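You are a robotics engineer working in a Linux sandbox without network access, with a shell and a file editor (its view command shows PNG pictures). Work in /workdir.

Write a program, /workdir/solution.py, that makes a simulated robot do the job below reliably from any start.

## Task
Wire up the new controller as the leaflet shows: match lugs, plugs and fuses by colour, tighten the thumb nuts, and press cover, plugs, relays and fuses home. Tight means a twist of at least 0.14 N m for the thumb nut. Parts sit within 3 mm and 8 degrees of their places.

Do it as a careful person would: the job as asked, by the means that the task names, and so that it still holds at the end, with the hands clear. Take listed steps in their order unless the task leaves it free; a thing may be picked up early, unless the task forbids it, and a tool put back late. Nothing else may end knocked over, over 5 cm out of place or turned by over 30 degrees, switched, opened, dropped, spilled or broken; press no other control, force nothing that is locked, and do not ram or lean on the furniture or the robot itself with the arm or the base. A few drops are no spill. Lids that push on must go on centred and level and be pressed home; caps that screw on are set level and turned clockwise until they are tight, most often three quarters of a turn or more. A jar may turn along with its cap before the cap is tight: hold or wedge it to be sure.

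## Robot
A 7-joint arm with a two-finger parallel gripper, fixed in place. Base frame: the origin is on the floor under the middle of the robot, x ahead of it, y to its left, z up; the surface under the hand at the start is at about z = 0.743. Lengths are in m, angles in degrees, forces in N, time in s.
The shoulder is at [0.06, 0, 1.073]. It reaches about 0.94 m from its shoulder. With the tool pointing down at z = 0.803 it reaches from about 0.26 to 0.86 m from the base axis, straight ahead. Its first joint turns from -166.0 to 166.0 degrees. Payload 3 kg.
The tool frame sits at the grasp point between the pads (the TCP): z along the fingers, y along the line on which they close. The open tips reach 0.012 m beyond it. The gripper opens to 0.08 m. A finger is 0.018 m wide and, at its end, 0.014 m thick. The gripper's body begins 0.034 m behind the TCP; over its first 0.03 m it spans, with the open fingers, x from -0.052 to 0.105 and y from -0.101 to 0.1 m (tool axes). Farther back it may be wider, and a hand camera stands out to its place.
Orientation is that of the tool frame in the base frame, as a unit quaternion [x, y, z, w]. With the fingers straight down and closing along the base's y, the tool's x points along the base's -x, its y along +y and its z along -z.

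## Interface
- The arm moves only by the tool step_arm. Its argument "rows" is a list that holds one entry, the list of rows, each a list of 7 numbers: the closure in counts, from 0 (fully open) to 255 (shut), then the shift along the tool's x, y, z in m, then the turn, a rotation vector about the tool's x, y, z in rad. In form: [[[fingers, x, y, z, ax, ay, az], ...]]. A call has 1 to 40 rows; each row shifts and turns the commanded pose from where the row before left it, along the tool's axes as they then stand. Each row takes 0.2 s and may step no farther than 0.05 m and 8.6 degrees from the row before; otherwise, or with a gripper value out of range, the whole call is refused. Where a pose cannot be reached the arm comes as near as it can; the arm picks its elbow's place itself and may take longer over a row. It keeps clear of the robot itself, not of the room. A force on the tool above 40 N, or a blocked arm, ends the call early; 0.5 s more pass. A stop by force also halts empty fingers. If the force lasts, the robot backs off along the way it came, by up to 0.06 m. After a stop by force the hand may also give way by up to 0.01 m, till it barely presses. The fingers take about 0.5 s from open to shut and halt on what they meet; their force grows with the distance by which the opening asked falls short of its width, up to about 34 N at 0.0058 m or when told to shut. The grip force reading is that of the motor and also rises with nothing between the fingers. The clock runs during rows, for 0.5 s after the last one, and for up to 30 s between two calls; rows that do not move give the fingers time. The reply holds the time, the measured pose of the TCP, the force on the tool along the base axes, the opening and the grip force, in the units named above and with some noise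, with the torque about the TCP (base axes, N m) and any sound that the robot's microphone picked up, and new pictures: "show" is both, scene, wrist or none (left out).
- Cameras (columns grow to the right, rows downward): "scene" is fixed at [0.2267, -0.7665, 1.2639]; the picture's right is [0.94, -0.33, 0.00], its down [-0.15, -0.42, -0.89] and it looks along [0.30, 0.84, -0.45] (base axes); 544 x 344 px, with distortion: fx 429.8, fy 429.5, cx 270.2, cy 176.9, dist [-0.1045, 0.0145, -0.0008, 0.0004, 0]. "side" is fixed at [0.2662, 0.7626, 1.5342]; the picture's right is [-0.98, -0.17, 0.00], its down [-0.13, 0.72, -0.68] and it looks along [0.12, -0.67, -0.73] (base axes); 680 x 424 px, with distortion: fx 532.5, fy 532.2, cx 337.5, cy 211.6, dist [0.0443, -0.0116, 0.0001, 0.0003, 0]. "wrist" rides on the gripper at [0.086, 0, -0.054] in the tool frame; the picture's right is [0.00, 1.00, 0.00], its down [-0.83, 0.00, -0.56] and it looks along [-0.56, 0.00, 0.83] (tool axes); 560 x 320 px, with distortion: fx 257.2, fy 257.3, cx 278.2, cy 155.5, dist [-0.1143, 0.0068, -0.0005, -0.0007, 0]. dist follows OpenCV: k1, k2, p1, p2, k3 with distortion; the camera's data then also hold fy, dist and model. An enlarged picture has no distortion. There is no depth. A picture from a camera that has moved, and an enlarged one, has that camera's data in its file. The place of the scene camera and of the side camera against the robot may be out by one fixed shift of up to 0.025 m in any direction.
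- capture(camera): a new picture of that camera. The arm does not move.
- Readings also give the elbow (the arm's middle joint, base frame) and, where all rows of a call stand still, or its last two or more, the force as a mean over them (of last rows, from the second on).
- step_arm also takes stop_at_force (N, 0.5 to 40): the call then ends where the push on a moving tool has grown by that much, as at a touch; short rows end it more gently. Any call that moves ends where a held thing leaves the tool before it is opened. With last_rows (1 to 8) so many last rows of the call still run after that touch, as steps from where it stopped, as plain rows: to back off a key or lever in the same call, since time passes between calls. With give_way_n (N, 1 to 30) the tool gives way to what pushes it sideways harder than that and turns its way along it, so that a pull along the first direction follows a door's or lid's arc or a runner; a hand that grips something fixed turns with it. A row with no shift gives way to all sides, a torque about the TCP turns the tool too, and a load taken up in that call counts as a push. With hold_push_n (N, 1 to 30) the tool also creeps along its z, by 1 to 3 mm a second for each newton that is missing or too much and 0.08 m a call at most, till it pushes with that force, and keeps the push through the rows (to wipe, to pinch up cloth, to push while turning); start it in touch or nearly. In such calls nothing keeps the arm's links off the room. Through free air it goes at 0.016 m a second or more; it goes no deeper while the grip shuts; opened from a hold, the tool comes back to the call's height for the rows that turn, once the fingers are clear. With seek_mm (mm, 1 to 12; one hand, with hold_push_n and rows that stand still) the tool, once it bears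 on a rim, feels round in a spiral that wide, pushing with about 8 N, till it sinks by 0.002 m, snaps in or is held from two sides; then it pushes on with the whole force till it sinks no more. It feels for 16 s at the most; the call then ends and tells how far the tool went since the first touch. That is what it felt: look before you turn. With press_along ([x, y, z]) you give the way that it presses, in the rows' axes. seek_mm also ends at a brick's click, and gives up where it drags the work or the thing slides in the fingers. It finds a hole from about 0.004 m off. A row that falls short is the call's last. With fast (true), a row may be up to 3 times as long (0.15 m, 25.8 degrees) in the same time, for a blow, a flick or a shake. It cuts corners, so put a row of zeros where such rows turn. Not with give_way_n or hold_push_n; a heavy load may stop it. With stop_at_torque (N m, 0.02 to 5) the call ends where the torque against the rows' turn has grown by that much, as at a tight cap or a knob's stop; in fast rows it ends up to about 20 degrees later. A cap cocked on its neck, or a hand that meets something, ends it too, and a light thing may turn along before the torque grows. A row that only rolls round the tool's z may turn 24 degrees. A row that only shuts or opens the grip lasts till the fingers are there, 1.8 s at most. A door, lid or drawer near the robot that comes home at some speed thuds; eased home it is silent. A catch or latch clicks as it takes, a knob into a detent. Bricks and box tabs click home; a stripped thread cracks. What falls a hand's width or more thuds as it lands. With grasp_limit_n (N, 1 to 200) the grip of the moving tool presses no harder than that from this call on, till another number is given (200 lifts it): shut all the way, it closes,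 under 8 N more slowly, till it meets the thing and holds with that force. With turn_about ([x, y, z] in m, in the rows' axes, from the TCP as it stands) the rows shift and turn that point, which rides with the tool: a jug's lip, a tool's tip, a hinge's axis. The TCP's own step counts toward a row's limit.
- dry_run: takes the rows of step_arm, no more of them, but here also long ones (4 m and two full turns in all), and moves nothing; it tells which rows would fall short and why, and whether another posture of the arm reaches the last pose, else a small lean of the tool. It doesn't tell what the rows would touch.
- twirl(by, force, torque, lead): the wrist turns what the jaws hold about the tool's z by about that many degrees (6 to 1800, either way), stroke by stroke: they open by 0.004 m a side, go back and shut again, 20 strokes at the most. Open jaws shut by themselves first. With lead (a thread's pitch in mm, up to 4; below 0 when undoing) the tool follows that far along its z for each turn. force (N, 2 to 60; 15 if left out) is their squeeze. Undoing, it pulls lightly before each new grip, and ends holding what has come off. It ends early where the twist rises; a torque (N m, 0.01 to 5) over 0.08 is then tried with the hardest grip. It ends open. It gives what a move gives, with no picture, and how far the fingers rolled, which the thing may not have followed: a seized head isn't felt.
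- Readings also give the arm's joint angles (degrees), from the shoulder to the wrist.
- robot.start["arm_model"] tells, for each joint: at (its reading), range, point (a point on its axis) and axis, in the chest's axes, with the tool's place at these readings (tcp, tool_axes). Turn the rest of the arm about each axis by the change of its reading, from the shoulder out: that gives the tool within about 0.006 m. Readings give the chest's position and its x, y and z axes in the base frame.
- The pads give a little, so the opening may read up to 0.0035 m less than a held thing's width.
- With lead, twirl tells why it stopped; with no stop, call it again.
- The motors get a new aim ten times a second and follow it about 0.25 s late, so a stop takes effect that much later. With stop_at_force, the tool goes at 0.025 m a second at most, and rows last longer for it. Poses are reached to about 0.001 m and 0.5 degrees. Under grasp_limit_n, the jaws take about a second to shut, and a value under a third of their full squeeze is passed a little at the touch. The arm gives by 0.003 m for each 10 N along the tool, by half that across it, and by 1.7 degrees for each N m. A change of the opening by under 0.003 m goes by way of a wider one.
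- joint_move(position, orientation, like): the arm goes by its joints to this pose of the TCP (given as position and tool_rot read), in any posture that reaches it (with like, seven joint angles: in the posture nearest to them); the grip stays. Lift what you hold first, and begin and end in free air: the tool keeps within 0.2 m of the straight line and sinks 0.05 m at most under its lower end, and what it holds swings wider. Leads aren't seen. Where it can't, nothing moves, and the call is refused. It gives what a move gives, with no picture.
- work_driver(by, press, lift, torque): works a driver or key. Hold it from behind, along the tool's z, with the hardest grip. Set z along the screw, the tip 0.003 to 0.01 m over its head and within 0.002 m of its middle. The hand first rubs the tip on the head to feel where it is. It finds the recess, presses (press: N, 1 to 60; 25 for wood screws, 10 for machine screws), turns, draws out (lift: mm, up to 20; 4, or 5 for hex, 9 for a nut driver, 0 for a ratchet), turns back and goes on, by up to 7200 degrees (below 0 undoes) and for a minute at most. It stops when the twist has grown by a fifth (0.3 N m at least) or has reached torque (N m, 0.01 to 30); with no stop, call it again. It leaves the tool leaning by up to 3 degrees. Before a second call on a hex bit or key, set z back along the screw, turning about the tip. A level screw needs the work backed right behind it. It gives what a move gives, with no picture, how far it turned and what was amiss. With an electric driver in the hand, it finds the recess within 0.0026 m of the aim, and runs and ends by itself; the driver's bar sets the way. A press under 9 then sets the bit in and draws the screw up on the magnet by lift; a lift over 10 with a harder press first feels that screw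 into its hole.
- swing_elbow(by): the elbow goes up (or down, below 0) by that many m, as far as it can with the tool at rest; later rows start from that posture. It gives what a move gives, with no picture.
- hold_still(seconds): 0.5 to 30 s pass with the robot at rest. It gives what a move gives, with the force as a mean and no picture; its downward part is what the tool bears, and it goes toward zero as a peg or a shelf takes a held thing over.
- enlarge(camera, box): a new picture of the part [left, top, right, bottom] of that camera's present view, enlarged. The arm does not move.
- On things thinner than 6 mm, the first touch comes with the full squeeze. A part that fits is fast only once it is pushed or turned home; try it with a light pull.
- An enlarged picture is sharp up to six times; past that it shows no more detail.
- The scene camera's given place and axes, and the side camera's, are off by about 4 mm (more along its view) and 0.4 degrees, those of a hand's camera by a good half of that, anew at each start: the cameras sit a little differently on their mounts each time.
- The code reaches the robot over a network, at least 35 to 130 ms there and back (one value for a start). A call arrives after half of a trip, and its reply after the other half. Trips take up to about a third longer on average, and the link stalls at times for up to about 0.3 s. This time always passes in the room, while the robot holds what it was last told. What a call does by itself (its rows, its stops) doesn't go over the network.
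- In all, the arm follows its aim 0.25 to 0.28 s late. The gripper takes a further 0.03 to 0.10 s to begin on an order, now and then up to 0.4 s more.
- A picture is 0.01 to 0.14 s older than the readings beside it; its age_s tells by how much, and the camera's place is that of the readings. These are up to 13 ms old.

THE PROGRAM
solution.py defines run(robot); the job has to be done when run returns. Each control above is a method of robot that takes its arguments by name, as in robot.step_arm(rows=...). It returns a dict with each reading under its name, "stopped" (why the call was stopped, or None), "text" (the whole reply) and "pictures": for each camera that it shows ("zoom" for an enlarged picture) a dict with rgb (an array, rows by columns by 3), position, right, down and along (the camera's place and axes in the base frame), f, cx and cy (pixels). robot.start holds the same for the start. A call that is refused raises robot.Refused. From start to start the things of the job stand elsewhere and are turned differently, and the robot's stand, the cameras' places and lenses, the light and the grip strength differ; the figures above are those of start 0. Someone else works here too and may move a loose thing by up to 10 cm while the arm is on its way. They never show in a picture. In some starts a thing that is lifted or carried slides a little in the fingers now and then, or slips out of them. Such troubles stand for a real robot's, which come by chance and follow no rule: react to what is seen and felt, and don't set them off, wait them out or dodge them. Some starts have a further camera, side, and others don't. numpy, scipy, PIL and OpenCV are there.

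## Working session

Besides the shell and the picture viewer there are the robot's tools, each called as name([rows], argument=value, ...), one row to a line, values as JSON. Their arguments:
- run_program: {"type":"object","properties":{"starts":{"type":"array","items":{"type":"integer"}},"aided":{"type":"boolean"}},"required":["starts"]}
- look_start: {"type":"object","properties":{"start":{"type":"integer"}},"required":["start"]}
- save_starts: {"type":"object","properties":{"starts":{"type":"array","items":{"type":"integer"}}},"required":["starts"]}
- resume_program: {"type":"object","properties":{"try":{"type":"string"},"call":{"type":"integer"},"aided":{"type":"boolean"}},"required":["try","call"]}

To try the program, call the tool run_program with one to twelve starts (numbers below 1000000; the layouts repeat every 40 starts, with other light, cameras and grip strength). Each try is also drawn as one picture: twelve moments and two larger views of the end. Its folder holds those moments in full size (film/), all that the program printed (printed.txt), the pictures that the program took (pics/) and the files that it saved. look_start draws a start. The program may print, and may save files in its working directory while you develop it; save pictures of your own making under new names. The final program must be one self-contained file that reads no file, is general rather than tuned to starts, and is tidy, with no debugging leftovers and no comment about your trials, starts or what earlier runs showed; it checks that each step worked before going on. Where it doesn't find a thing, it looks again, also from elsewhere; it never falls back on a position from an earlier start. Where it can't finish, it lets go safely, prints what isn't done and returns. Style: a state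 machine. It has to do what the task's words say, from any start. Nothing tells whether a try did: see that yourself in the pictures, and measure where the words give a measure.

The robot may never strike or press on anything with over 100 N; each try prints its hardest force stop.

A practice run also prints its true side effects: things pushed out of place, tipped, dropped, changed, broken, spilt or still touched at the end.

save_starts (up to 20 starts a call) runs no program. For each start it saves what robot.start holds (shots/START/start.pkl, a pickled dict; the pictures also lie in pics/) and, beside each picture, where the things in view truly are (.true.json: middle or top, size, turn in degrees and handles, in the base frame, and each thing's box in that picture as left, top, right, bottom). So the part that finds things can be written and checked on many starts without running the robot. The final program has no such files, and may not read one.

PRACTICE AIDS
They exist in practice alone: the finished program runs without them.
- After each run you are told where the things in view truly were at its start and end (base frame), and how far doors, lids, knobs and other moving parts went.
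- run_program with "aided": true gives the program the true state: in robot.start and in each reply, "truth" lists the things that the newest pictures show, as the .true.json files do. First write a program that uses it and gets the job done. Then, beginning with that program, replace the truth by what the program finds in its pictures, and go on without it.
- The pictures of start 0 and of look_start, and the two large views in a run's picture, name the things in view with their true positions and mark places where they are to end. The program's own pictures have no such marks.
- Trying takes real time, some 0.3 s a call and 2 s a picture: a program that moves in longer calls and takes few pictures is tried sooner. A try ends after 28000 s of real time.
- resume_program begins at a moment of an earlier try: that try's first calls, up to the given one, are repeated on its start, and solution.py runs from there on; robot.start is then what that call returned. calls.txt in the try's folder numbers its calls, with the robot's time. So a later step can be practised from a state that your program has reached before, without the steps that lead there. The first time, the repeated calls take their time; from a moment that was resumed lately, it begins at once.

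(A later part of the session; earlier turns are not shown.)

```bash
cd /workdir; cat src/50_kinds.py
```

```text
# --------------------------------------------------------------------------- the parts and how each goes in

CLEARING = (120, 190)


def best_fit(fits):
    return max(fits, key=lambda found: found[1])


def upright(pose):
    """The pose of a part that looks the same from below, with its upper side up."""
    return pose if pose[2, 2] >= 0 else pose @ turn(X, 180)


class Part:
    """A loose part, what is known of it, and its seat."""

    faces = []
    tumbles = is_keyed = False
    symmetries = [np.eye(4)]
    lookalikes = [np.eye(4)]
    tumbled_lookalikes = []
    nests = []
    stances = []
    most_roll = 0.0
    most_lean = 12.0
    slack = (3, 3, 0.7, 4, 4, 8)
    field = 100.0
    survey_lean = -3.0
    carrying_height = 75.0
    caution = {}
    way_in = (0, 0, 14)

    LEAST_QUALITY = 0.5

    def __init__(self, name, colour, seat, relies_on=()):
        self.name, self.colour, self.seat, self.relies_on = name, colour, seat, relies_on
        self.done = self.was_put_in = self.is_fast = self.is_kinked = False
        self.last_seen = self.lost_at = self.coil = None
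        self.failed_grips = []
        self.setbacks = self.misses = self.times_moved = self.times_in_the_way = 0

    def middle(self, pose):
        return apply(pose, (self.shape.corners.min(axis=0) + self.shape.corners.max(axis=0)) / 2)

    # ---- finding it

    def likely_spots(self):
        return ([] if self.last_seen is None else [self.last_seen[:2]]) + self.haunts

    def can_be_at(self, points):
        return True

    def identify(self, arm, terrain, rough, wide):
        """The part's pose from closer looks at a sighting, or None if it is something else, and the views taken."""
        if not self.tumbles:
            if not arm.is_at(wide.hand):
                arm.travel(wide.hand)
            view = arm.look(rough[:3, 3], 1.3 * self.field)
            pose, quality = best_fit(fit(self.shape, rough @ twin, [view], self.slack, FAR_REACHES) for twin in self.lookalikes)
            quality *= colour_share(self, view, pose) > 0.2
            if quality < 0.25 or (quality > 0.68 and not self.setbacks) or not self.tumbled_lookalikes:
                return pose if quality > self.LEAST_QUALITY else None, [view]
        views, found = [], [(rough, 0.0)]
        for view in self.views_from_around(arm, terrain, apply(rough, self.blob.corners.mean(axis=0))):
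            views.append(view)
            if len(views) > 1:
                found.append(self.any_pose_in(views, found[-1][0] if found[-1][1] > self.LEAST_QUALITY else rough))
                if found[-1][1] < 0.38 or (found[-1][1] > 0.7 and not self.is_keyed):
                    break
        pose, quality = found[-1] if found[-1][1] > self.LEAST_QUALITY or best_fit(found)[1] < 0.62 else best_fit(found)
        return pose if quality > self.LEAST_QUALITY else None, views

    def views_from_around(self, arm, terrain, point):
        for roll in (-60, 50, 160):
            with contextlib.suppress(Setback):
                hands = [arm.outlook(point, arm.bearing(point) + roll, lean, 155) for lean in (-5, 8, 20)]
                arm.travel(next((hand for hand in hands if terrain.in_sight(point, (hand @ CAMERA)[:3, 3])), hands[-1]))
                yield arm.look(point, 150)

    def any_pose_in(self, views, rough):
        """The pose and its quality from views from several sides, however the part may lie."""
        centre = shift(self.blob.corners.mean(axis=0))
        poses = np.vstack([scattered([rough @ centre], 2500, spread) for spread in ((4, 4, 6, 120, 120, 120), (6, 6, 5, 10, 10, 60))])
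        outlines = climb(self, views, poses @ inverse(centre), (2.5, 2.5, 2.5, 10, 10, 10), 4.0, 10)
        if outlines[0][1] < 0.3:
            return rough, 0.0
        poses = scattered([pose @ twin for pose, _ in [*outlines, (rough, 0)] for twin in self.tumbled_lookalikes],
                          600 // len(self.tumbled_lookalikes), (3, 3, 3, 10, 10, 14))
        found = climb(self, views, poses, (1.5, 1.5, 1.5, 5, 5, 5), 2.5, 20, by_edges=True)

        def merit(pose):
            return 1.5 * lettering_score(self.faces, pose, views) - self.is_sunk(pose)

        twins = sorted((found[0][0] @ twin for twin in self.tumbled_lookalikes), key=merit, reverse=True)[:12]
        best = max((fit(self.shape, twin, views, LOOSE_SLACK) for twin in twins), key=lambda f: f[1] + merit(f[0]))
        closer, _ = climb(self, views, scattered([best[0]], 6, (1, 1, 1, 2, 2, 2)), (1, 1, 1, 3, 3, 3), 1.2, 6, by_edges=True)[0]
        pose, quality = best_fit([best, *(fit(self.shape, guess, views, LOOSE_SLACK) for guess in (best[0], closer))])
        return pose, 0.0 if self.is_sunk(pose) else min(quality, 0.25 + silhouette_scores(self, views, pose[None], 1.5)[0])

    def is_sunk(self, pose):
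        """Whether the pose is impossible because it lies in the bench or in something fixed."""
        corners, middle = apply(pose, self.shape.corners), apply(pose, self.blob.corners.mean(axis=0, keepdims=True))
        floor = 0 if PLATE.depth(corners * (1, 1, 0) - Z).max() < 0 else TABLE
        return corners[:, 2].min() < floor - 3 or min(BOARD.depth(middle), TRAY.depth(middle)) < 0

    def lies_under(self, other, pose, wide):
        return False

    # ---- moving it

    def stopovers(self, planner, pose, aside):
        """Goals on the free bench, the cheaper the more easily the part can go on to its seat from there.

        The part may be set down a little tilted, so that it tips into its stance.
        """
        goals = []
        for spot in planner.terrain.free_spots(CLEARING, 2, 38, 3):
            for stance, yaw in itertools.product(self.stances, range(0, 360, 30)):
                place = shift(spot) @ turn(Z, yaw)
                onward = planner.to_seat(planner.grips(place @ self.shape.resting(stance)))
                cost = planner.DETOUR + (0.4 * onward[0].cost if onward else 15 - 8 * stance[2, 2]) + CHANCE.uniform(0, 0.5)
                goals += [Goal(cost + 0.3 * norm(tilt), place @ self.shape.resting(turn(tilt, 1) @ stance), None, False)
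                          for tilt in (0 * X, 15 * X, -15 * X, 15 * Y, -15 * Y)]
        return goals

    def refuge(self, terrain, pose):
        """Where to put the part back if, taken from this pose, it does not go in."""
        spots = terrain.free_spots(CLEARING, 1, 38, 3) if self.tumbles else []
        return shift(spots[0]) @ self.shape.resting(pose) if spots else pose

    def depth_below_top(self, grip):
        """How far below the part's highest point the fingertips get."""
        return max(0.0, apply(grip.hand @ grip.held, self.shape.corners)[:, 2].max() - grip.hand[2, 3] + 15)

    def pose_in_hand(self, arm, held):
        """Where the part now sits between the fingers; it may have slid."""
        pads, expected = arm.pose @ shift(0, 0, 6), arm.pose @ held
        view = arm.look(self.middle(expected), self.field)

        def fitted(guess):
            return fit(self.shape, guess, [view], (1, 0.3, 1, 1.5, 3, 1), pivot=pads)

        def slid(way):
            return likeliest(self.shape, [pads @ shift(by * way) @ turn(Y, pitch) @ inverse(pads) @ expected
                                          for by in np.linspace(-14, 14, 49) for pitch in range(-56, 57, 2)], view)

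        pose, quality = fitted(expected)
        across = unit(np.cross(Y, apply(inverse(pads), view.eye) - apply(inverse(pads), self.middle(expected))))
        other, other_quality = best_fit(fitted(fitted(slid(apply(turn(Y, angle), across)))[0]) for angle in (0, 36, 72, 108, 144))
        return inverse(arm.pose) @ (other if other_quality > max(quality + 0.1, 0.55) else pose)

    # ---- putting it in

    def entry(self, pose):
        """The pose just before the part goes in."""
        return shift(self.way_in) @ pose

    def still_to_go(self, pose):
        return float((pose - self.seat)[:3, 3] @ unit(self.way_in))

    def is_engaged(self, pose):
        """Whether the part is some way into its seat."""
        aside = norm(np.cross((pose - self.seat)[:3, 3], unit(self.way_in)))
        return aside < 2.5 and self.still_to_go(pose) < norm(self.way_in) - 1

    def install(self, arm, held):
        """Presses the part into its seat until it holds against a light pull."""
        outward, arm.has_snapped = unit(self.way_in), False
        for force in (25, 30):
            if force < 30 and self.is_engaged(arm.pose @ held):
                arm.press(-outward, force)
            else:
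                arm.settle(self.entry(self.seat) @ inverse(held))
                arm.seek(-outward, force)
            self.is_fast = (arm.has_snapped or self.still_to_go(arm.pose @ held) < 3) and arm.is_held_back(outward)
            if self.is_fast:
                return arm.let_go(6)
        raise Setback("it does not go in")

    def look_at_seat(self, arm, yaw=0):
        """The part's pose if it is seen at its seat, else None, and the view."""
        point = self.middle(self.seat)
        arm.travel(arm.outlook(point, yaw, -10, 150))
        view = arm.look(point, self.field)
        poses = [shift(short * unit(self.way_in)) @ self.seat for short in np.arange(-2, 12, 0.5)]
        pose, quality = fit(self.shape, likeliest(self.shape, poses, view), [view],
                            (*(0.3 + np.abs(unit(self.way_in))), 1, 1, 1), (1.0, 0.7, 0.5, 0.45))
        return pose if quality > 0.45 else None, view

    def is_home(self, pose):
        return self.is_fast and self.still_to_go(pose) < 2.2 and gap(pose, self.seat)[1] < 5


class Wired(Part):
    """A part on one of the controller's wires."""

    reach = 190.0
    caution = {"stop_at_force": 30}

    def likely_spots(self):
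        return ([] if self.last_seen is None else [(0.6 * self.last_seen + 0.4 * OUTLET)[:2]]) + self.haunts

    def can_be_at(self, points):
        return (points[..., 0] > -12) & (np.linalg.norm(points - OUTLET, axis=-1) < 320)

    def identify(self, arm, terrain, rough, wide):
        pose, views = super().identify(arm, terrain, rough, wide)
        if pose is None or not self.can_be_at(pose[:3, 3]):
            return None, views
        self.coil = wrap(180 - heading(pose[:3, 0]))
        return upright(pose), views

    def stopovers(self, planner, pose, aside):
        """Goals a little way towards the seat or, for a part that is in the way, at its place in the fan of wires."""
        here = pose[:3, 3]
        onward = (100, self.seat[1, 3], here[2]) - here
        near = OUTLET + apply(turn(Z, self.fan_angle), self.reach * X) if aside else here + unit(onward) * min(norm(onward), 70)
        wanted = self.coil + aside * wrap(self.fan_angle - 180)
        goals = []
        for spot in planner.terrain.free_spots(near, 4, 26, 6):
            if norm(spot - OUTLET) < max(self.reach + 15, norm(here - OUTLET)):
                for stance, most in itertools.product(self.stances, (0, 45, 90, 150, 220)):
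                    turned = np.clip(wanted, -most, most)
                    goals.append(Goal(planner.DETOUR + 0.03 * norm(spot - near) + 0.02 * abs(wanted - turned),
                                      shift(spot) @ turn(Z, heading(pose[:3, 0]) + turned) @ stance, turned, False))
        return goals


class Lug(Wired):
    shape, blob, thickness = LUG, Shape([box(26, 10, 10)], spacing=3), 11.0
    rests = [shift(0, 0, 5.5)]
    stances = rests + [shift(0, 0, 7.5) @ turn(X, roll) for roll in (-80, 80)]
    lookalikes = [np.eye(4), turn(Z, 180)]
    tumbled_lookalikes = [turn(Z, yaw) @ turn(X, roll) for yaw in (0, 180) for roll in range(0, 180, 30)]
    haunts = [(150, 150), (260, 130)]
    holds = [Hold((24, 11.2, 8), -Y, (-10, 0, 10), [(-8.8, 0, 5.2)]),
             Hold((24, 11.2, 8), Y, (-10, 0, 10), [(-8.8, 0, 5.2)], cost=1.5),
             *both_ways((24, 11.2, 8), Y, range(-40, 41, 20), [(x, 0, 4) for x in (-12, 0, 12)], final=False),
             *both_ways((24, 8, 10.8), Z, (0, 180), [(0, 0, 0)], cost=3, final=False),
             *both_ways(((21, 33), 15.2, 3.5), Y, [0], [(27, 0, 4.5)], cost=2, final=False)]
    field = 125.0
    carrying_height = 46.0
    way_in = (-0.5, 0, 12)

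    def __init__(self, colour):
        self.stud = shift(0, STUDS[colour], RING_SEAT + 0.9)
        self.fan_angle, self.reach = 95 - 0.4 * STUDS[colour], 170.0 if colour == "black" else 210.0
        self.wire = np.empty((0, 3))
        super().__init__(f"{colour} lug", colour, self.on_stud())

    def on_stud(self, yaw=0.0, rise=0.0, roll=0.0):
        return lifted(self.stud, rise) @ turn(Z, 180 + yaw) @ turn(X, roll) @ shift(-RING)

    def identify(self, arm, terrain, rough, wide):
        pose, views = super().identify(arm, terrain, rough, wide)
        if pose is not None:
            self.wire, coil = follow_wire(wide, self.colour, pose)
            self.is_kinked = abs(coil) > 250 or (LUG.depth(apply(inverse(pose), self.wire[5:])) < 3).any()
            self.coil = self.coil if self.is_kinked else coil
        return pose, views

    def lies_under(self, other, pose, wide):
        """Whether another lug, or its wire, lies across this one."""
        if not isinstance(other, Lug) or other.stud[1, 3] < self.stud[1, 3]:
            return False
        line = np.vstack([apply(pose, np.linspace(RING, -13 * X, 10)), self.wire])
        line = np.linspace(line[:-1], line[1:], 4, endpoint=False)
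        covered = wide.sample(wide.project(line), colour_map(wide, other.colour)) > 0.6
        return (covered & (np.linalg.norm(line - OUTLET, axis=2) > 80) & (line[..., 0] > 50)).sum() >= 3

    def is_engaged(self, pose):
        return False

    def install(self, arm, held):
        """Lowers the ring over the stud."""
        self.coil, self.wire, self.is_kinked = 0.0, np.empty((0, 3)), False
        arm.settle(self.entry(self.seat) @ inverse(held))
        for _ in range(2):
            arm.seek(-Z, 5)
            if apply(arm.pose @ held, RING)[2] < RING_SEAT + 5:
                return arm.let_go(8)
        raise Setback("the ring does not go over the stud")

    def view_of_stud(self, arm, yaw):
        point = apply(self.stud, (20, 0, 4))
        arm.travel(arm.outlook(point, yaw, 12, 160), height=70)
        return arm.look(point, 145)

    def look_at_seat(self, arm, yaw=0):
        view = self.view_of_stud(arm, yaw)
        return self.pose_near_stud(view), view

    def pose_near_stud(self, view):
        """The lug's pose if the view shows it loosely on its stud or beside that."""
        guesses = [likeliest(LUG, [self.on_stud(*way) for way in grid(range(-50, 51), range(0, 11, 2), [roll])], view)
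                   for roll in range(-45, 46, 15)]
        found = best_fit(fit(LUG, guess, [view], (1, 1, 1.5, 8, 8, 3), pivot=self.stud) for guess in guesses)
        if found[1] < 0.6:
            shifts = np.array([shift(step) for step in grid(range(-20, 31), range(-22, 23), [0])])
            guesses = [likeliest(LUG, shifts @ self.on_stud(yaw, 2), view) for yaw in range(-40, 41, 5)]
            found = best_fit([found, *(fit(LUG, guess, [view], (2, 2, 1, 8, 8, 4)) for guess in guesses)])
        return found[0] if found[1] > 0.45 else None

    def is_home(self, pose):
        ring = apply(pose, RING)
        return norm((ring - self.stud[:3, 3])[:2]) < 2.8 and ring[2] < STUD_TOP + 1

    def turned(self, arm):
        """By how much the lug is turned under its nut, or None if it is not seen there."""
        screens = [(NUT, lifted(self.stud, 1))]
        for yaw in (0, 70):
            view = self.view_of_stud(arm, yaw)
            guess = likeliest(SHANK, [self.on_stud(angle) for angle in range(-45, 46)], view, screens)
            pose, quality = fit(SHANK, guess, [view], (0.7, 0.7, 0.3, 1, 1, 2), (1.4, 1.0, 0.7, 0.5, 0.45), self.stud, screens)
            if quality > 0.45 and self.is_home(pose):
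                return heading(-pose[:3, 0])
        return None

    def straighten(self, arm, turned):
        """Dips an edge of the shut fingertips beside the sleeve and rakes the sleeve into line."""
        side, y = np.sign(turned), self.stud[1, 3]
        edge = np.array([8.8 * side, 0, 12.2])
        hand = hand_pose((41.5, y + 40 * np.sin(np.radians(turned)) + 10 * side, 19), 90, -25 * side) @ shift(-edge)
        arm.travel(lifted(hand, 14), height=75, opening=1)
        arm.touch(hand, 6)
        for _ in range(4):
            beyond = side * (apply(arm.pose, edge)[1] - y) - 7.1
            if beyond < 0.6 or arm.touch(shift(0, -side * (beyond + 0.3), 0) @ arm.aim, 25):
                break
        arm.move(shift(0, 2 * side, 0) @ arm.pose, shift(0, 2 * side, 30) @ arm.pose, step=10)


class Plug(Wired):
    shape, thickness = PLUG, 20.0
    blob = Shape([Solid(np.vstack([box(22, 20, 12).corners, box((9, 21), 15, 8).corners]))], spacing=4)
    rests = stances = [shift(0, 0, 6.4)]
    lookalikes = tumbled_lookalikes = [np.eye(4), shift(10, 0, 0) @ turn(Z, 180)]
    haunts = [(160, -200)]
    holds = [Hold((20, 20, 11), -Y, (-15, 0, 15), [(-1, 0, 4.5)]),
             Hold((20, 20, 11), Y, (-15, 0, 15), [(-1, 0, 4.5)], cost=1.5),
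             *both_ways((20, 20, 11), Y, range(-40, 41, 20), [(x, 0, 4) for x in (-10, 0, 10)], final=False)]
    most_lean = 17.0
    way_in = (13, 0, 0)

    def __init__(self, colour):
        super().__init__(f"{colour} plug", colour, shift(68.7, PLUG_SOCKETS[colour], 15.4) @ turn(Z, 180))
        self.fan_angle = -183 - 0.5 * PLUG_SOCKETS[colour]
        self.survey_lean = 26.0 if colour == "white" else 10.0


class Nut(Part):
    shape, blob, thickness = NUT, Shape([Solid(np.vstack([circle(10.5, z, 12) for z in (6, 19.7)]))], spacing=5), 21.0
    rests = [np.eye(4), shift(0, 0, 10.3) @ turn(Y, 90)]
    stances = [turn(Y, angle) for angle in (0, 90, -90)]
    symmetries = [turn(Z, angle) for angle in range(0, 360, 15)]
    tumbled_lookalikes = [np.eye(4), shift(0, 0, 25.7) @ turn(X, 180)]
    haunts = [(-30, 200), (-30, -50)]
    holds = [Hold((14, 20.6, (6, 19.7)), Y, [0], [(0, 0, 21.2)]),
             Hold((14, 20.6, (6, 19.7)), Y, range(0, 360, 10), [(0, 0, 13)], final=False),
             Hold((12, 12, (0, 20)), Z, [-90], [(0, 0, 10)], cost=1, final=False)]
    slack = (3, 3, 1, 0.5, 0.5, 0.01)
    field = 80.0
    way_in = (0, 0, 10)

    SNUG, TIGHT = 0.1, 0.22
    CLEAR, LIGHT_HOLD = 27.5, 18.5

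    def __init__(self, lug, relies_on):
        super().__init__(f"thumb nut on the {lug.colour} stud", "black", lifted(lug.stud, 0.9), relies_on)
        self.lug = lug

    def hand(self, yaw):
        """Where the hand turns the nut, with the fingertips above the towers."""
        return hand_pose((*self.seat[:2, 3], 45.2 if abs(self.seat[1, 3]) > 80 else 43.8), yaw)

    def install(self, arm, held):
        """Screws the nut down, and straightens the lug under it."""
        if not self.is_engaged(arm.pose @ held):
            self.start_thread(arm, held)
        self.run_down(arm)
        for _ in range(4):
            self.tighten(arm)
            turned = self.lug.turned(arm)
            if turned is None:
                raise Setback("the lug is not seen lying flat under it")
            if abs(turned) < 4.5:
                self.is_fast = True
                return
            self.lug.straighten(arm, turned)
            arm.travel(lifted(self.hand(0), 12), height=58, opening=self.CLEAR)
        raise Setback("the lug under it stays askew")

    def start_thread(self, arm, held):
        """Sets the nut on the stud and turns it until it holds against a light pull."""
        def spun(hand, by):
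            return [self.seat @ turn(Z, angle) @ inverse(self.seat) @ hand for angle in np.linspace(0, by, 2 + int(abs(by) / 8))[1:]]

        hand = self.entry(self.seat) @ inverse(held)
        hand = spun(hand, arm.bearing(self.seat[:3, 3]) + 175 - arm.attitude(hand)[1])[-1]
        for attempt in range(3):
            arm.travel(lifted(hand, 4), height=0)
            arm.settle(hand)
            arm.touch(lifted(hand, -7), 6)
            if attempt or (arm.pose @ held)[2, 3] > STUD_TOP - 0.5:
                arm.seek(-Z, 5)
            arm.follow(*spun(arm.aim, -270), hold_push_n=4)
            if arm.touch(lifted(arm.pose, 5), 9, step=1):
                return arm.move(lifted(arm.aim, -1))
        raise Setback("its thread does not catch")

    def run_down(self, arm):
        """Spins the nut in long, light strokes until it is snug."""
        ahead = arm.bearing(self.seat[:3, 3])
        arm.stay(opening=self.CLEAR)
        arm.settle(self.hand(arm.attitude(arm.pose)[1]))
        for _ in range(12):
            if arm.roll_to(ahead + 185):
                arm.settle(self.hand(arm.attitude(arm.pose)[1]))
            arm.stay(opening=self.LIGHT_HOLD)
            if arm.width < self.LIGHT_HOLD + 0.6:
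                raise Setback("the fingers do not find it on the stud")
            snug = arm.roll_to(ahead - 100, stop_at_torque=self.SNUG)
            arm.stay(opening=self.CLEAR)
            if snug:
                return

    def tighten(self, arm):
        """Turns slowly with the hardest grip, until the twist is reached twice running."""
        for _ in range(6):
            arm.roll_to(arm.bearing(self.seat[:3, 3]) + 60)
            arm.settle(self.hand(arm.attitude(arm.pose)[1]))
            arm.stay(opening=0)
            tight = all("torque" in str(arm.follow(arm.aim @ turn(Z, by), sweep=3, stop_at_torque=self.TIGHT))
                        for by in (120, 15))
            arm.stay(opening=self.CLEAR)
            if tight:
                return arm.move(lifted(arm.aim, 20), step=10)
        raise Setback("it does not get tight")


class Cover(Part):
    shape, blob, thickness = COVER, Shape([box(242, 44, (-3, 0))], spacing=8), 44.0
    rests = [shift(0, 0, 24)]
    symmetries = [np.eye(4), turn(Z, 180)]
    haunts = [(210, 360)]
    holds = [Hold(((x - 15, x + 15), 44, (-17, 0)), Y, (-20, -10, 0, 10, 20), [(x, 0, -3)], cost=abs(x) / 10) for x in (-25, 0, 25)]
    most_lean = 22.0
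    slack = (4, 4, 1, 1, 1, 3)
    field = 330.0
    carrying_height = 95.0
    way_in = (0, 0, 12)

    def __init__(self):
        super().__init__("cover", "yellow", shift(0, 0, 45.6) @ turn(Z, 90))


class Relay(Part):
    shape, faces, blob, thickness = RELAY, RELAY_FACES, Shape([box(29, 29, 28.5)], spacing=6), 29.0
    tumbles = is_keyed = True
    rests = [shift(0, 0, z) for z in (14.5, 25, 30)]
    nests = [shift(nest) @ shift(0, 0, 14.5) for nest in RELAY_NESTS]
    stances = [np.eye(4)] + [turn(axis, angle) for axis in (X, Y) for angle in (-90, 90)]
    tumbled_lookalikes = [turn(v, 1) for v in Rotation.create_group("O").as_rotvec(degrees=True)]
    haunts = [(0, 290)]
    holds = [hold for axis in (X, Y) for hold in both_ways((30.4, 28.2, 28), axis, range(0, 360, 5), [(0, 0, 2)])]
    most_roll, most_lean = 8.0, 53.0
    carrying_height = 100.0

    def __init__(self, number):
        super().__init__(f"relay {number + 1}", "black", shift(RELAY_SOCKETS[number]) @ shift(0, 0, 14.8))


class Fuse(Part):
    shape, faces, blob, thickness = FUSE, FUSE_FACES, Shape([box(29, 8, 22)], spacing=4), 13.0
    tumbles = True
    rests = [shift(0, 0, 27), shift(0, 0, 4.5) @ turn(X, 90), shift(0, 0, 14) @ turn(X, 45), shift(0, 0, 14) @ turn(Y, 90)]
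    nests = [shift(nest) @ shift(0, 0, 12) for nest in FUSE_NESTS]
    stances = [turn(X, 90), turn(Y, 90), turn(X, 180)]
    symmetries = [np.eye(4), turn(Z, 180)]
    tumbled_lookalikes = [np.eye(4), turn(X, 180)]
    haunts = [(0, 190)]
    holds = [*both_ways((29, 8, 22), X, range(0, 360, 5), [(0, 0, 1), (0, 0, 6)]),
             *both_ways((29, 8.4, 22), Y, range(0, 360, 10), [(0, 0, 5)]),
             *both_ways((24, 2.5, (-23, 11)), Z, range(0, 360, 15), [(0, 0, -6)], cost=2, final=False)]
    most_roll, most_lean = 8.0, 53.0
    carrying_height = 100.0

    def __init__(self, colour):
        super().__init__(f"{colour} fuse", colour, shift(FUSE_HOLDERS[colour]) @ shift(0, 0, 11.5) @ turn(Z, 90))
```

```bash
cd /workdir; cat src/60_job.py; cat dev/tracer.py
```

```text
# --------------------------------------------------------------------------- the job

BENCH_TILES = [(x, y) for x in (-30, 130, 280) for y in (-260, -30, 200, 430)]


class Job:
    """The state machine. Each state is a method that does one step and gives the next state."""

    MOST_SETBACKS = 10
    MOST_MOVES = 5

    def __init__(self, robot):
        self.arm = Arm(robot)
        self.terrain = Terrain()
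        self.board_guesses = rough_board_poses(self.arm)
        lugs = [Lug(colour) for colour in STUDS]
        nuts = [Nut(lug, lugs[::-1] if lug is lugs[0] else [lug]) for lug in lugs]
        self.pressed_in = ([Cover()] + [Plug(colour) for colour in PLUG_SOCKETS]
                           + [Relay(n) for n in range(len(RELAY_SOCKETS))] + [Fuse(colour) for colour in FUSE_HOLDERS])
        self.parts = lugs + nuts + self.pressed_in
        self.part = self.pose = self.wide = self.grip = self.goal = self.held = self.failed_state = None
        self.candidates, self.views, self.awkward_spots = iter(()), [], []
        self.aside, self.tries_in_hand = False, 0

    # ---- states

    def find_board(self):
        for rough, share in self.board_guesses:
            if share > 0.6 and locate_board(self.arm, rough):
                return self.next_part
        print("The board is nowhere to be seen.")
        return self.finish

    def next_part(self):
        """Takes the first part in the leaflet's order that is not in its seat, or may have been knocked loose."""
        for part in self.pressed_in:
            if part.done and any(part.shape.depth(apply(inverse(part.seat), [spot])) < 55 for spot in self.arm.pops):
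                part.done, part.is_fast, part.was_put_in = False, False, True
        self.arm.pops.clear()
        part = next((part for part in self.parts if not part.done), None)
        if part is None:
            return self.final_check
        if part.setbacks > self.MOST_SETBACKS:
            return self.finish
        self.turn_to(part)
        return self.check if part.was_put_in else self.review

    def review(self):
        """Makes sure that the parts which this one covers are still in place."""
        part = self.part
        if not self.all_home(part.relies_on):
            return self.next_part
        self.turn_to(part)
        return self.search

    def search(self):
        """Looks closely at each thing that may be the part, until one is."""
        for rough, self.wide in self.candidates:
            self.pose, self.views = self.part.identify(self.arm, self.terrain, rough, self.wide)
            if self.pose is not None:
                self.part.last_seen = self.pose[:3, 3]
                self.terrain.survey([self.wide, *self.views], self.part.shape, self.pose)
                on_top = [other for other in self.movable_parts() if self.part.lies_under(other, self.pose, self.wide)]
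                return self.set_aside(on_top[-1]) if on_top else self.plan
        raise Setback("it is nowhere to be seen")

    def plan(self):
        """Chooses a grip and a goal. A kinked wire is first drawn out straight."""
        part, planner = self.part, Planner(self.arm, self.terrain, self.part)
        if part.misses >= 2 + part.tumbles:
            return self.drag
        route = part.is_kinked and not part.times_moved and planner.best_route(self.pose, True)
        route = route or planner.best_route(self.pose, self.aside)
        if route and (route.goal.is_seat or part.times_moved < self.MOST_MOVES + part.setbacks):
            _, self.grip, self.goal = route
            return self.approach
        self.awkward_spots.append(self.pose[:3, 3])
        neighbour = None if self.aside else self.neighbour()
        return self.drag if neighbour is None else self.set_aside(neighbour)

    def drag(self):
        """Where no grip has room: presses the fingertips on the part and draws it towards open ground."""
        arm, planner = self.arm, Planner(self.arm, self.terrain, self.part)
        way, self.part.misses = planner.way_out(self.pose), 0
        hand = planner.touch_point(self.pose, way)
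        if hand is not None:
            arm.travel(lifted(hand, 12), opening=1)
            arm.touch(lifted(hand, -6), 4)
            arm.follow(shift(planner.DRAG * way) @ arm.aim, step=5, hold_push_n=7)
            self.part.last_seen = self.pose[:3, 3] + planner.DRAG * way
        raise Setback("there was no room to grip it")

    def approach(self):
        """Brings the open fingers over the part and looks at it once more."""
        arm, part = self.arm, self.part
        if not isinstance(part, Nut):
            arm.unwind(self.pose[:3, 3])
        arm.travel(lifted(self.grip.hand, 50), opening=self.grip.opening)
        view = arm.look(part.middle(self.pose), part.field)
        if view.sees(apply(self.pose, part.blob.points)).mean() < 0.5:
            return self.pick_up
        pose, quality = fit(part.shape, self.pose, [view], (1.5, 1.5, 1, 2, 2, 3), FAR_REACHES)
        if quality < 0.45:
            raise Setback("it is no longer where it was seen")
        self.views.append(view)
        pose, _ = fit(part.shape, pose, self.views, part.slack, (1.4, 0.9, 0.6, 0.45))
        (distance, angle), moved, self.pose = gap(pose, self.pose), (pose - self.pose)[:3, 3], pose
        if (distance > 3 or angle > 6) and len(self.views) < 5:
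            return self.plan
        self.grip = self.grip._replace(hand=shift(moved) @ self.grip.hand)
        return self.pick_up

    def pick_up(self):
        arm, part, grip = self.arm, self.part, self.grip
        part.failed_grips.append(grip.hand)
        part.misses += not part.is_engaged(self.pose)
        if not any(self.reach_down(grip.hand @ shift(0, nudge, 0)) for nudge in (0, 1.6, -1.6)):
            self.awkward_spots.append(self.pose[:3, 3])
            raise Setback("the fingers meet something beside it")
        arm.stay(opening=0)
        self.held, self.tries_in_hand = inverse(arm.pose) @ grip.hand @ grip.held, 0
        self.held[1, 3] = grip.held[1, 3]
        self.check_width()
        if self.goal.is_seat and part.is_engaged(self.pose):
            self.held = min((self.held @ twin for twin in part.symmetries), key=lambda held: gap(arm.pose @ held, part.seat)[1])
            return self.put_in
        if part.tumbles and part.misses > 1 and all(gap(nest, self.pose)[0] > 6 for nest in part.nests):
            self.work_loose()
        arm.move(lifted(arm.aim, 10), lifted(arm.aim, 30), step=12)
        self.check_width()
        part.misses = 0
        return self.carry

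    def carry(self):
        arm, part, goal = self.arm, self.part, self.goal
        over = lifted(part.entry(goal.pose), 8 + part.way_in[0]) if goal.is_seat else lifted(goal.pose, 22)
        arm.travel(self.hand_for(over), height=max(part.carrying_height, 75 * self.aside), step=20, **part.caution)
        self.check_width()
        self.held = part.pose_in_hand(arm, self.held)
        if goal.is_seat and not self.has_room(goal.pose @ inverse(self.held)):
            print(f"{part.name}: it has slid in the fingers")
            part.setbacks += 1
            return self.put_back
        return self.put_in if goal.is_seat else self.set_down

    def put_back(self):
        self.goal = Goal(0.0, self.part.refuge(self.terrain, self.grip.hand @ self.grip.held), None, False)
        self.part.was_put_in = self.part.is_engaged(self.goal.pose)
        return self.carry

    def put_in(self):
        self.part.was_put_in, self.part.is_fast = True, False
        self.part.last_seen = self.part.lost_at = self.part.seat[:3, 3]
        self.part.install(self.arm, self.held)
        self.held = None
        self.arm.pops.clear()
        return self.check

    def set_down(self):
        hand = self.hand_for(self.goal.pose)
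        self.arm.settle(lifted(hand, 14))
        self.arm.touch(lifted(hand, -1), 4)
        self.held, self.part.last_seen = None, self.goal.pose[:3, 3]
        self.part.times_moved += 1
        self.arm.let_go(8)
        return self.next_part

    def check(self):
        """Looks whether the part sits in its seat. If it is only near that, it is taken again from there."""
        part = self.part
        part.was_put_in = False
        if self.looks_home():
            part.done = True
            return self.next_part
        if self.pose is None:
            raise Setback("it is not seen at its seat")
        print(f"{part.name}: it is not home yet")
        part.setbacks += 1
        part.last_seen, part.was_put_in = self.pose[:3, 3], part.is_engaged(self.pose)
        self.terrain.survey(self.views, part.shape, self.pose)
        return self.plan if part.setbacks <= self.MOST_SETBACKS else self.finish

    def recover(self):
        """After a setback: tries the seat once more, then puts the part back, then lets go of it where it is."""
        arm, part = self.arm, self.part
        if part is None:
            return self.find_board
        part.setbacks += 1
        if self.failed_state == self.recover:
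            return self.next_part
        if self.held is not None:
            self.tries_in_hand += 1
            if self.holds_part() and self.failed_state == self.put_in:
                arm.move(shift(part.way_in) @ arm.pose, step=5)
                return self.put_back if self.tries_in_hand > 1 else self.carry
            part.last_seen = part.lost_at = arm.pose[:3, 3]
            part.was_put_in = part.was_put_in or norm((arm.pose - part.seat)[:2, 3]) < 30
            self.held = None
        self.let_go_safely()
        return self.next_part

    def final_check(self):
        return self.finish if self.all_home(self.pressed_in[::-1]) else self.next_part

    def finish(self):
        with contextlib.suppress(Setback, self.arm.robot.Refused):
            if self.part:
                self.let_go_safely()
                self.arm.travel(hand_pose((80, 0, 220), 0))
        left = [part.name for part in self.parts if not part.done]
        print("Not done: " + ", ".join(left) + "." if left else "The controller is wired up.")
        return None

    # ---- helpers

    def turn_to(self, part, aside=False):
        """Makes this the part that the states work on. `aside`: it is only to be moved out of the way."""
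        self.part, self.aside, self.candidates = part, aside, self.look_around(part)
        installed = [other for other in self.parts if other.done and other is not part]
        self.terrain.furnish(installed, part.lost_at)
        self.arm.scenery = [(BOARD, np.eye(4)), (TRAY, np.eye(4))] + [(p.shape, p.seat) for p in installed if not isinstance(p, Lug)]

    def set_aside(self, other):
        print(f"{self.part.name}: the {other.name} is in the way")
        other.times_in_the_way += 1
        self.turn_to(other, aside=True)
        return self.search

    def movable_parts(self):
        return [other for other in self.parts
                if other is not self.part and other.stances and not other.done and other.times_in_the_way < 2]

    def neighbour(self):
        """Another loose part that lies close enough to this one to hinder the fingers, or None."""
        for other in self.movable_parts():
            for pose, score in sightings(other, self.wide, self.terrain):
                apart = self.part.shape.depth(apply(inverse(self.pose), [other.middle(pose)]))[0]
                if score > 0.5 and 3 < apart < 35:
                    other.last_seen = pose[:3, 3]
                    return other
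        return None

    def look_around(self, part):
        """Rough poses of things that may be the part, each with its view: first where it is likeliest, then everywhere."""
        def appeal(sighting):
            spot, score = sighting[0][:3, 3], sighting[1]
            if self.aside and part.last_seen is not None:
                return score - norm(spot - part.last_seen) / 200
            return score - 0.2 * sum(norm((spot - awkward)[:2]) < 12 for awkward in self.awkward_spots[-2:])

        likely = part.likely_spots()
        for spots, yaw, lean in ((likely, 0, part.survey_lean), (likely, 70, 10), (BENCH_TILES, 0, part.survey_lean)):
            for spot in spots:
                point = np.array([*spot, 5.0])
                try:
                    self.arm.travel(self.arm.outlook(point, yaw, lean, 320))
                except Setback:
                    continue
                view = self.arm.look(point, 420, exact=False)
                least = 0.33 if part.setbacks and spots is likely else 0.42
                found = [sighting for sighting in sightings(part, view, self.terrain)[:4] if sighting[1] > least]
                for pose, _ in sorted(found, key=appeal, reverse=True):
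                    yield pose, view

    def looks_home(self):
        """Whether the part is seen in its seat, from one side or from another."""
        sights = []
        for yaw in (0, 70):
            pose, view = self.part.look_at_seat(self.arm, yaw)
            if pose is not None and self.part.is_home(pose):
                return True
            sights.append((pose, view))
        self.pose = next((pose for pose, _ in sights if pose is not None), None)
        self.wide, self.views = view, [view for _, view in sights]
        return False

    def all_home(self, parts):
        """Looks at installed parts again. One that has left its seat is to be done anew."""
        for part in parts:
            self.turn_to(part)
            if not self.looks_home():
                part.done, part.was_put_in = False, True
                part.setbacks += 1
                return False
        return True

    def reach_down(self, hand):
        """Lowers the open fingers around the part. Tells whether they got there."""
        arm = self.arm
        clear = self.part.depth_below_top(self.grip) + 4
        if arm.pose[2, 3] < hand[2, 3] + clear:
            arm.move(at_least(arm.aim, hand[2, 3] + clear), step=8)
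        arm.settle(lifted(hand, clear), step=12)
        if not arm.touch(hand, 7):
            return arm.is_at(hand)
        short = arm.pose[2, 3] - hand[2, 3]
        arm.move(lifted(arm.aim, 0.6))
        return short < 3 and arm.is_at(hand)

    def work_loose(self):
        """Rocks a part that may be wedged from side to side, while drawing it towards open ground."""
        arm, way = self.arm, Planner(self.arm, self.terrain, self.part).way_out(self.pose)
        begin, pivot = arm.pose, shift(arm.pose[:3, 3] - 60 * way)
        for count, rock in enumerate((7, -7, 9, -9, 0), 1):
            rocked = pivot @ turn(Z, rock) @ inverse(pivot) @ begin
            arm.follow(shift(count * (1.5 * way + 0.7 * Z)) @ rocked, step=2, sweep=4, stop_at_force=36)

    def holds_part(self):
        doubt = 0 if self.goal.is_seat else self.grip.doubt
        least = max(2, self.grip.width - 3.6 - doubt * self.part.tumbles)
        return self.arm.opening == 0 and least < self.arm.width < self.grip.width + 1.6 + doubt

    def has_room(self, hand):
        return self.terrain.intrusion(self.terrain.fixed, hand[None], self.arm.width)[0] < 3 and self.arm.margin(hand) > 0

    def hand_for(self, pose):
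        """The hand's pose that brings the held part to this pose or, if there is no room for that, at least to its place."""
        exact, planned = pose @ inverse(self.held), pose @ inverse(self.grip.held)
        return exact if self.has_room(exact) else shift((pose - planned @ self.held)[:3, 3]) @ planned

    def check_width(self):
        if not self.holds_part():
            raise Setback("the fingers do not hold it as planned")

    def let_go_safely(self):
        """Lowers whatever is between the fingers until it bears on something, opens them and draws back."""
        arm = self.arm
        if arm.opening == 0 and arm.width > 2:
            room = -self.terrain.intrusion(self.terrain.ground, arm.pose[None], arm.width)[0]
            arm.touch(lifted(arm.pose, 1 - room), 4, step=5)
        arm.let_go(8 if arm.opening < 20 else 0)


def run(robot):
    job = Job(robot)
    state = job.find_board
    while state:
        try:
            state = state()
        except (Setback, robot.Refused) as trouble:
            print(f"{job.part.name if job.part else 'board'}: {trouble}")
            job.failed_state, state = state, job.recover
import pickle,time,sys as _sys
np.set_printoptions(suppress=True,precision=2,linewidth=170)
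LOG=open('log.pkl','wb'); NCALL=[0]; T0=time.time(); NV=[0]
_OUT=_sys.stdout; _sys.stdout=open('trace.txt','w',buffering=1)
TIME_LIMIT=2400; SKIP_AFTER=4
class Counted:
    def __init__(s,r): s._r=r; s.start=r.start; s.Refused=r.Refused
    def __getattr__(s,n):
        f=getattr(s._r,n)
        def g(**kw):
            NCALL[0]+=1; s.kw={k:v for k,v in kw.items() if k!='rows'}; s.name=n
            return f(**kw)
        return g
_init=Arm.__init__
def _i(self,robot):
    r=Counted(robot)
    if RESUME: r.start={**RESUME['start'],**{k:v for k,v in robot.start.items() if k not in ('pictures','arm_model')}}; NCALL[0]=RESUME['n']; r.start['pictures']['wrist']['rgb']=np.zeros(RESUME['shape'],np.uint8)
    _init(self,r)
    st={k:v for k,v in r.start.items() if k!='pictures'}; st['pictures']={'wrist':{k:v for k,v in r.start['pictures']['wrist'].items() if k!='rgb'}}
    pickle.dump(dict(kind='start',n=0,start=st,shape=r.start['pictures']['wrist']['rgb'].shape),LOG)
RESUME=None
Arm.__init__=_i
def _where():
    f=_sys._getframe(2); o=[]
    while f and len(o)<2:
        if f.f_code.co_name not in ('follow','move','stay','run','<module>','_run_code','_run_module_as_main','_l','g','<genexpr>'): o.append(f.f_code.co_name)
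        f=f.f_back
    return '<'.join(o)
_take=Arm.take_reply
STD=('clock','position','tool_rot','wrist_force','torque','width','finger_force','joint angles','elbow','chest ','joints allow','stops so far')
def _t(self,reply,aim=None):
    r=_take(self,reply,aim); lean,yaw=self.attitude(self.pose)
    ex=[l for l in reply['text'].split('\n') if not l.startswith(STD)]
    print(f"  #{NCALL[0]} t{reply['clock']:.0f} {_where()} p{np.round(self.pose[:3,3],1)} y{yaw:.0f} l{norm(lean):.0f} d{np.round((self.pose-self.aim)[:3,3],1)} F{np.round(self.force,1)} w{self.width:.1f}/{reply['finger_force']:.0f}",' | '.join(ex))
    pickle.dump(dict(kind='move',n=NCALL[0],reply={k:v for k,v in reply.items() if k!='pictures'},pose=self.pose,aim=self.aim,kw=self.robot.kw,opening=self.opening,mount=dict(self.mount.__dict__)),LOG); LOG.flush()
    return r
Arm.take_reply=_t
_look=Arm.look
def _l(self,point,field,exact=True):
    v=_look(self,point,field,exact)
    print(f'  #{NCALL[0]} view {NV[0]} {_where()} at {np.round(point)}'); v.number=NV[0]; NV[0]+=1
    pickle.dump(dict(kind='view',n=NCALL[0],number=v.number,where=_where(),point=np.array(point),pose=self.pose,width=self.width,given=v.given,f=v.f,centre=v.centre,mount=dict(self.mount.__dict__),png=cv2.imencode('.jpg',v.rgb[:,:,::-1].astype(np.uint8),[cv2.IMWRITE_JPEG_QUALITY,98,cv2.IMWRITE_JPEG_SAMPLING_FACTOR,cv2.IMWRITE_JPEG_SAMPLING_FACTOR_444])[1].tobytes()),LOG); LOG.flush()
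    return v
Arm.look=_l
_fit=fit
def fit(shape,guess,views,*a,**k):
    p,q=_fit(shape,guess,views,*a,**k); who=_sys._getframe(1).f_code.co_name
    if who=='<genexpr>': who=_sys._getframe(2).f_code.co_name
    if shape is not BOARD and who not in ('best_fit','any_pose_in'): print(f'   fit {who} q{q:.2f} at{np.round(p[:3,3],1)} moved{np.round(np.r_[(p-guess)[:3,3],untwist(p@inverse(guess))[3:]],1)}')
    return p,q
def _pq(who,p,q): print(f'   fit {who} q{q:.2f} at{np.round(p[:3,3],1)} x{np.round(p[:3,0],2)} z{np.round(p[:3,2],2)}')
_bf=best_fit
def best_fit(fits):
    p,q=_bf(fits); _pq(_sys._getframe(1).f_code.co_name,p,q); return p,q
_ap=Part.any_pose_in
def _a(self,views,rough):
    p,q=_ap(self,views,rough); _pq('any_pose_in',p,q); return p,q
Part.any_pose_in=_a
_br=Planner.best_route
def _b(self,pose,aside):
    r=_br(self,pose,aside); arm=self.arm
    if not r: print('   route none'); return r
    g=r.grip; h=r.goal.pose@inverse(g.held); f=lambda h:f"y{arm.attitude(h)[1]:.0f} l{lean_of(h)*(1 if h[2,0]>=0 else -1):.0f} m{arm.margin(h):.0f}"
    print(f"   route cost {r.cost:.1f} w{g.width:.0f}/{g.opening:.0f} {f(g.hand)} -> {'seat' if r.goal.is_seat else np.round(r.goal.pose[:3,3])} {f(h)} coil {self.part.coil and round(self.part.coil)}")
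    return r
Planner.best_route=_b
PARTKEYS=('done','was_put_in','last_seen','lost_at','coil','failed_grips','setbacks','times_moved','times_in_the_way','is_fast','misses','is_kinked')
def _wrapstate(n):
    f=getattr(Job,n)
    def g(self):
        if n not in ('next_part','carry','review'): print(f'== {n} {self.part.name if self.part else ""} (after call {NCALL[0]}, cpu {time.process_time():.0f})')
        pickle.dump(dict(kind='state',n=NCALL[0],state=n,done=[p.name for p in self.parts if p.done],parts={p.name:{k:v for k,v in p.__dict__.items() if k in PARTKEYS} for p in self.parts},
            part=self.part and self.part.name,held=self.held,partpose=self.pose,goal=self.goal and tuple(self.goal),grip=self.grip and tuple(self.grip),offsets=self.arm.camera_offsets[-12:],
            aside=self.aside,coil=self.part and self.part.coil,wide=self.wide and self.wide.number,views=[v.number for v in self.views]),LOG)
        if self.arm.reply['clock']>TIME_LIMIT and n=='next_part': print('OUT OF TIME'); return self.finish
        if n=='next_part':
            for p in [p for p in self.parts if not p.done and (p.setbacks>SKIP_AFTER or getattr(p,'unseen',0)>1)]:
                print('SKIPPED',p.name); gone=[p]+[q for q in self.parts if getattr(q,'lug',None) is p]
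                self.parts=[q for q in self.parts if q not in gone]; self.pressed_in=[q for q in self.pressed_in if q not in gone]
                for q in self.parts: q.relies_on=[r for r in q.relies_on if r not in gone]
        try: return f(self)
        except Setback as e:
            if 'nowhere' in str(e): self.part.unseen=getattr(self.part,'unseen',0)+1
            raise
    g.__name__=n; setattr(Job,n,g)
for n in ('next_part','review','search','plan','approach','pick_up','carry','put_in','set_down','check','recover','final_check','finish','drag','put_back','mend','undo'):
    if hasattr(Job,n): _wrapstate(n)
_ji0=Job.__init__
def _j0(self,robot):
    _ji0(self,robot)
    if RESUME:
        self.arm.mount.__dict__.update(RESUME['mount']); self.arm.camera_offsets=RESUME['offsets']; self.arm.opening=RESUME['opening']
        self.arm.base_aim=inverse(self.arm.mount.to_work)@RESUME['aim']
        for p in self.parts: p.__dict__.update(RESUME['parts'].get(p.name,{}))
        self.find_board=self.next_part
        if RESUME['state'] in ('carry','put_in','check','set_down','search'):
            self.turn_to([p for p in self.parts if p.name==RESUME['part']][0],RESUME['aside']); self.held=RESUME['held']; self.pose=RESUME['partpose']; self.find_board=getattr(self,RESUME['state'])
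            if RESUME['grip']: self.grip=Grip(*RESUME['grip']); self.goal=Goal(*RESUME['goal'])
Job.__init__=_j0
_run=run
def run(robot):
    try: _run(robot)
    except Exception:
        import traceback; traceback.print_exc(file=_sys.stdout); raise
```

```bash
cd /workdir/dev; cat cache.py; cat t_hand.py; cat t_hand2.py; cat tt.sh sum.sh; grep -n "cover" ../runs/028_start147/trace.txt | head -40
```

```text
"""samples(run, where-prefix, part-substring): small cached lists of (start, state entry, view)"""
from replan import *
def mkview(e,m):
    G=e['given']
    v=View(dict(rgb=cv2.imdecode(np.frombuffer(e['png'],np.uint8),1)[:,:,::-1],f=e['f'],cx=e['centre'][0],cy=e['centre'][1],position=G[:3,3]/1000,right=G[:3,0],along=G[:3,2]),m,fingers_at(m.to_work@inverse(e['mount']['to_work'])@e['pose'],e['width']))
    v.e=e; v.hand=e['pose']; return v
class Run:
    def __init__(s,run,start):
        s.d=f'/workdir/runs/{int(run):03d}_start{start}'; s.start=start; s.L=readlog(s.d); s.m=Mount(); s.m.__dict__.update([e for e in s.L if 'mount' in e][-1]['mount'])
        s.E={e['number']:e for e in s.L if e['kind']=='view'}
        st=None
        for e in s.L:
            if e['kind']=='state': st=e
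            e['st']=st
    def view(s,number):
        e=s.E[number]; v=mkview(e,s.m); P=allparts()
        if e['st']: v.screens+=scenery([P[k] for k in e['st']['done'] if k!=e['st']['part']])
        return v
    def at(s,n): return s.view([k for k,e in s.E.items() if e['n']<=n][-1])
    def views(s,where,part=''):
        for k,e in s.E.items():
            nx=s.E.get(k+1)
            if nx and nx['n']==e['n']+2 and nx['where']==e['where'] and np.allclose(nx['point'],e['point']) and gap(nx['pose'],e['pose'])[1]<2: continue
            if e['where'].startswith(where) and e['st'] and part in (e['st']['part'] or ''): yield s.view(k)
    def states(s,name,part=''): return [e for e in s.L if e['kind']=='state' and e['state']==name and part in (e['part'] or '')]
    def arm(s):
        r=FakeRobot(); r.start=dict(s.L[0]['start']); r.start['pictures']['wrist']['rgb']=np.zeros(s.L[0]['shape'],np.uint8)
        a=Arm(r); a.mount=s.m; return a
def runs(run,starts=None):
    for d in sorted(glob.glob(f'/workdir/runs/{int(run):03d}_start*')):
        s=int(d.split('start')[1])
        if not starts or s in starts: yield Run(run,s)
"""t_hand.py run start:call ... : in-hand fits"""
from cache import *
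ims=[];lab=[]
for a in sys.argv[2:]:
    s,n=map(int,a.split(':')); R=Run(sys.argv[1],s); v=R.at(n); st=v.e['st']; part=allparts()[st['part']]
    if v.e['where'].startswith('pose_in_hand'):
        class A: pose=v.hand; look=staticmethod(lambda *a:v)
        held=part.pose_in_hand(A,st['held']); print(a,np.round(untwist(held@inverse(st['held'])),1))
        ims.append(crop(v,[(part.shape,v.hand@st['held']),(part.shape,v.hand@held)],part.middle(v.hand@held),(70,60),300))
    else: ims.append(crop(v,[],v.e['point'],(90,77),300))
    lab.append(a+v.e['where'][:12])
for i in ims: i[:]=(255*(i/255.)**0.7).astype(np.uint8)
sheet(ims,4,labels=lab)
from cache import *
import time
n=0;t=time.time()
for run in sys.argv[1:]:
  for R in runs(run):
    for v in R.views('pose_in_hand'):
        st=v.e['st']; part=allparts()[st['part']]
        class A: pose=v.hand; look=staticmethod(lambda *a:v)
        held=part.pose_in_hand(A,st['held']); n+=1
        old=next((e['held'] for e in R.L if e['kind']=='state' and e['n']>=v.e['n']),None)
        if old is None: continue
        d=min((gap(held@t,old) for t in part.symmetries),key=lambda g:g[1])
        if d[0]>1 or d[1]>3:
            q=lambda h:fit(part.shape,v.hand@h,[v],(1e-3,)*6,(0.45,))[1]
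            print(run,R.start,v.e['n'],part.name[:12],f'q {q(old):.2f}->{q(held):.2f}',np.round(untwist(old@inverse(st['held'])))[[0,2,4]],np.round(untwist(held@inverse(st['held'])))[[0,2,4]])
print(n,time.time()-t)
#!/bin/bash
# tt.sh run start from to [grep -v pattern]
./tr.sh $1 $2 | awk -v a=$3 -v b=$4 '/^ #/{n=substr($1,2)+0} n>=a && n<=b' | grep -Ev "${5:-^$}" | cut -c1-${W:-170}
#!/bin/bash
# sum.sh run : setbacks of each start
for d in $(ls -dv /workdir/runs/$(printf %03d $((10#$1)))_start${2:-*}); do echo "--- $(basename $d)"; awk '/^  #/{n=$1} !/^  #|^   fit|^== |^TUMB|^ /{m=substr($0,1,84); if(m==p){printf " %s",n} else {printf "\n%s %s",m,n}; p=m}END{print ""}' $d/trace.txt | sed 's/thumb nut on the/nut/g; s/ stud:/:/; /^$/d'; done
770:== search cover (after call 522, cpu 40)
775:== plan cover (after call 525, cpu 41)
777:== approach cover (after call 525, cpu 41)
782:== pick_up cover (after call 527, cpu 41)
802:== put_in cover (after call 534, cpu 42)
809:== check cover (after call 540, cpu 42)
816:cover: it is not home yet
817:== plan cover (after call 544, cpu 44)
819:== approach cover (after call 544, cpu 44)
824:== pick_up cover (after call 546, cpu 44)
829:== put_in cover (after call 550, cpu 44)
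848:cover: it does not go in
849:== recover cover (after call 568, cpu 44)
850:  #569 t1006 recover p[ 1.3  2.7 63.1] y-90 l2 d[ 1.4 -0.8  0.6] F[-0.1 -0.2 -0.2] w43.5/41 
865:== put_in cover (after call 571, cpu 45)
874:== check cover (after call 579, cpu 45)
881:cover: it is not home yet
882:== plan cover (after call 583, cpu 46)
884:== approach cover (after call 583, cpu 46)
889:== plan cover (after call 585, cpu 46)
891:== approach cover (after call 585, cpu 46)
896:== pick_up cover (after call 587, cpu 46)
917:== put_in cover (after call 595, cpu 47)
923:cover: it does not go in
924:== recover cover (after call 600, cpu 48)
925:  #601 t1080 recover p[-4.5  3.1 57. ] y88 l0 d[-1.7 -0.3 -4.1] F[ 0.  -0.4 -0.1] w43.8/41 
940:== put_in cover (after call 603, cpu 49)
949:== check cover (after call 611, cpu 49)
956:cover: it is not home yet
957:== plan cover (after call 615, cpu 50)
959:== approach cover (after call 615, cpu 50)
964:== plan cover (after call 617, cpu 50)
966:== approach cover (after call 617, cpu 50)
973:== pick_up cover (after call 623, cpu 50)
993:== put_in cover (after call 630, cpu 51)
1000:== check cover (after call 636, cpu 51)
1007:cover: it is not home yet
1008:== plan cover (after call 640, cpu 53)
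1010:== approach cover (after call 640, cpu 53)
1015:== pick_up cover (after call 642, cpu 53)
```

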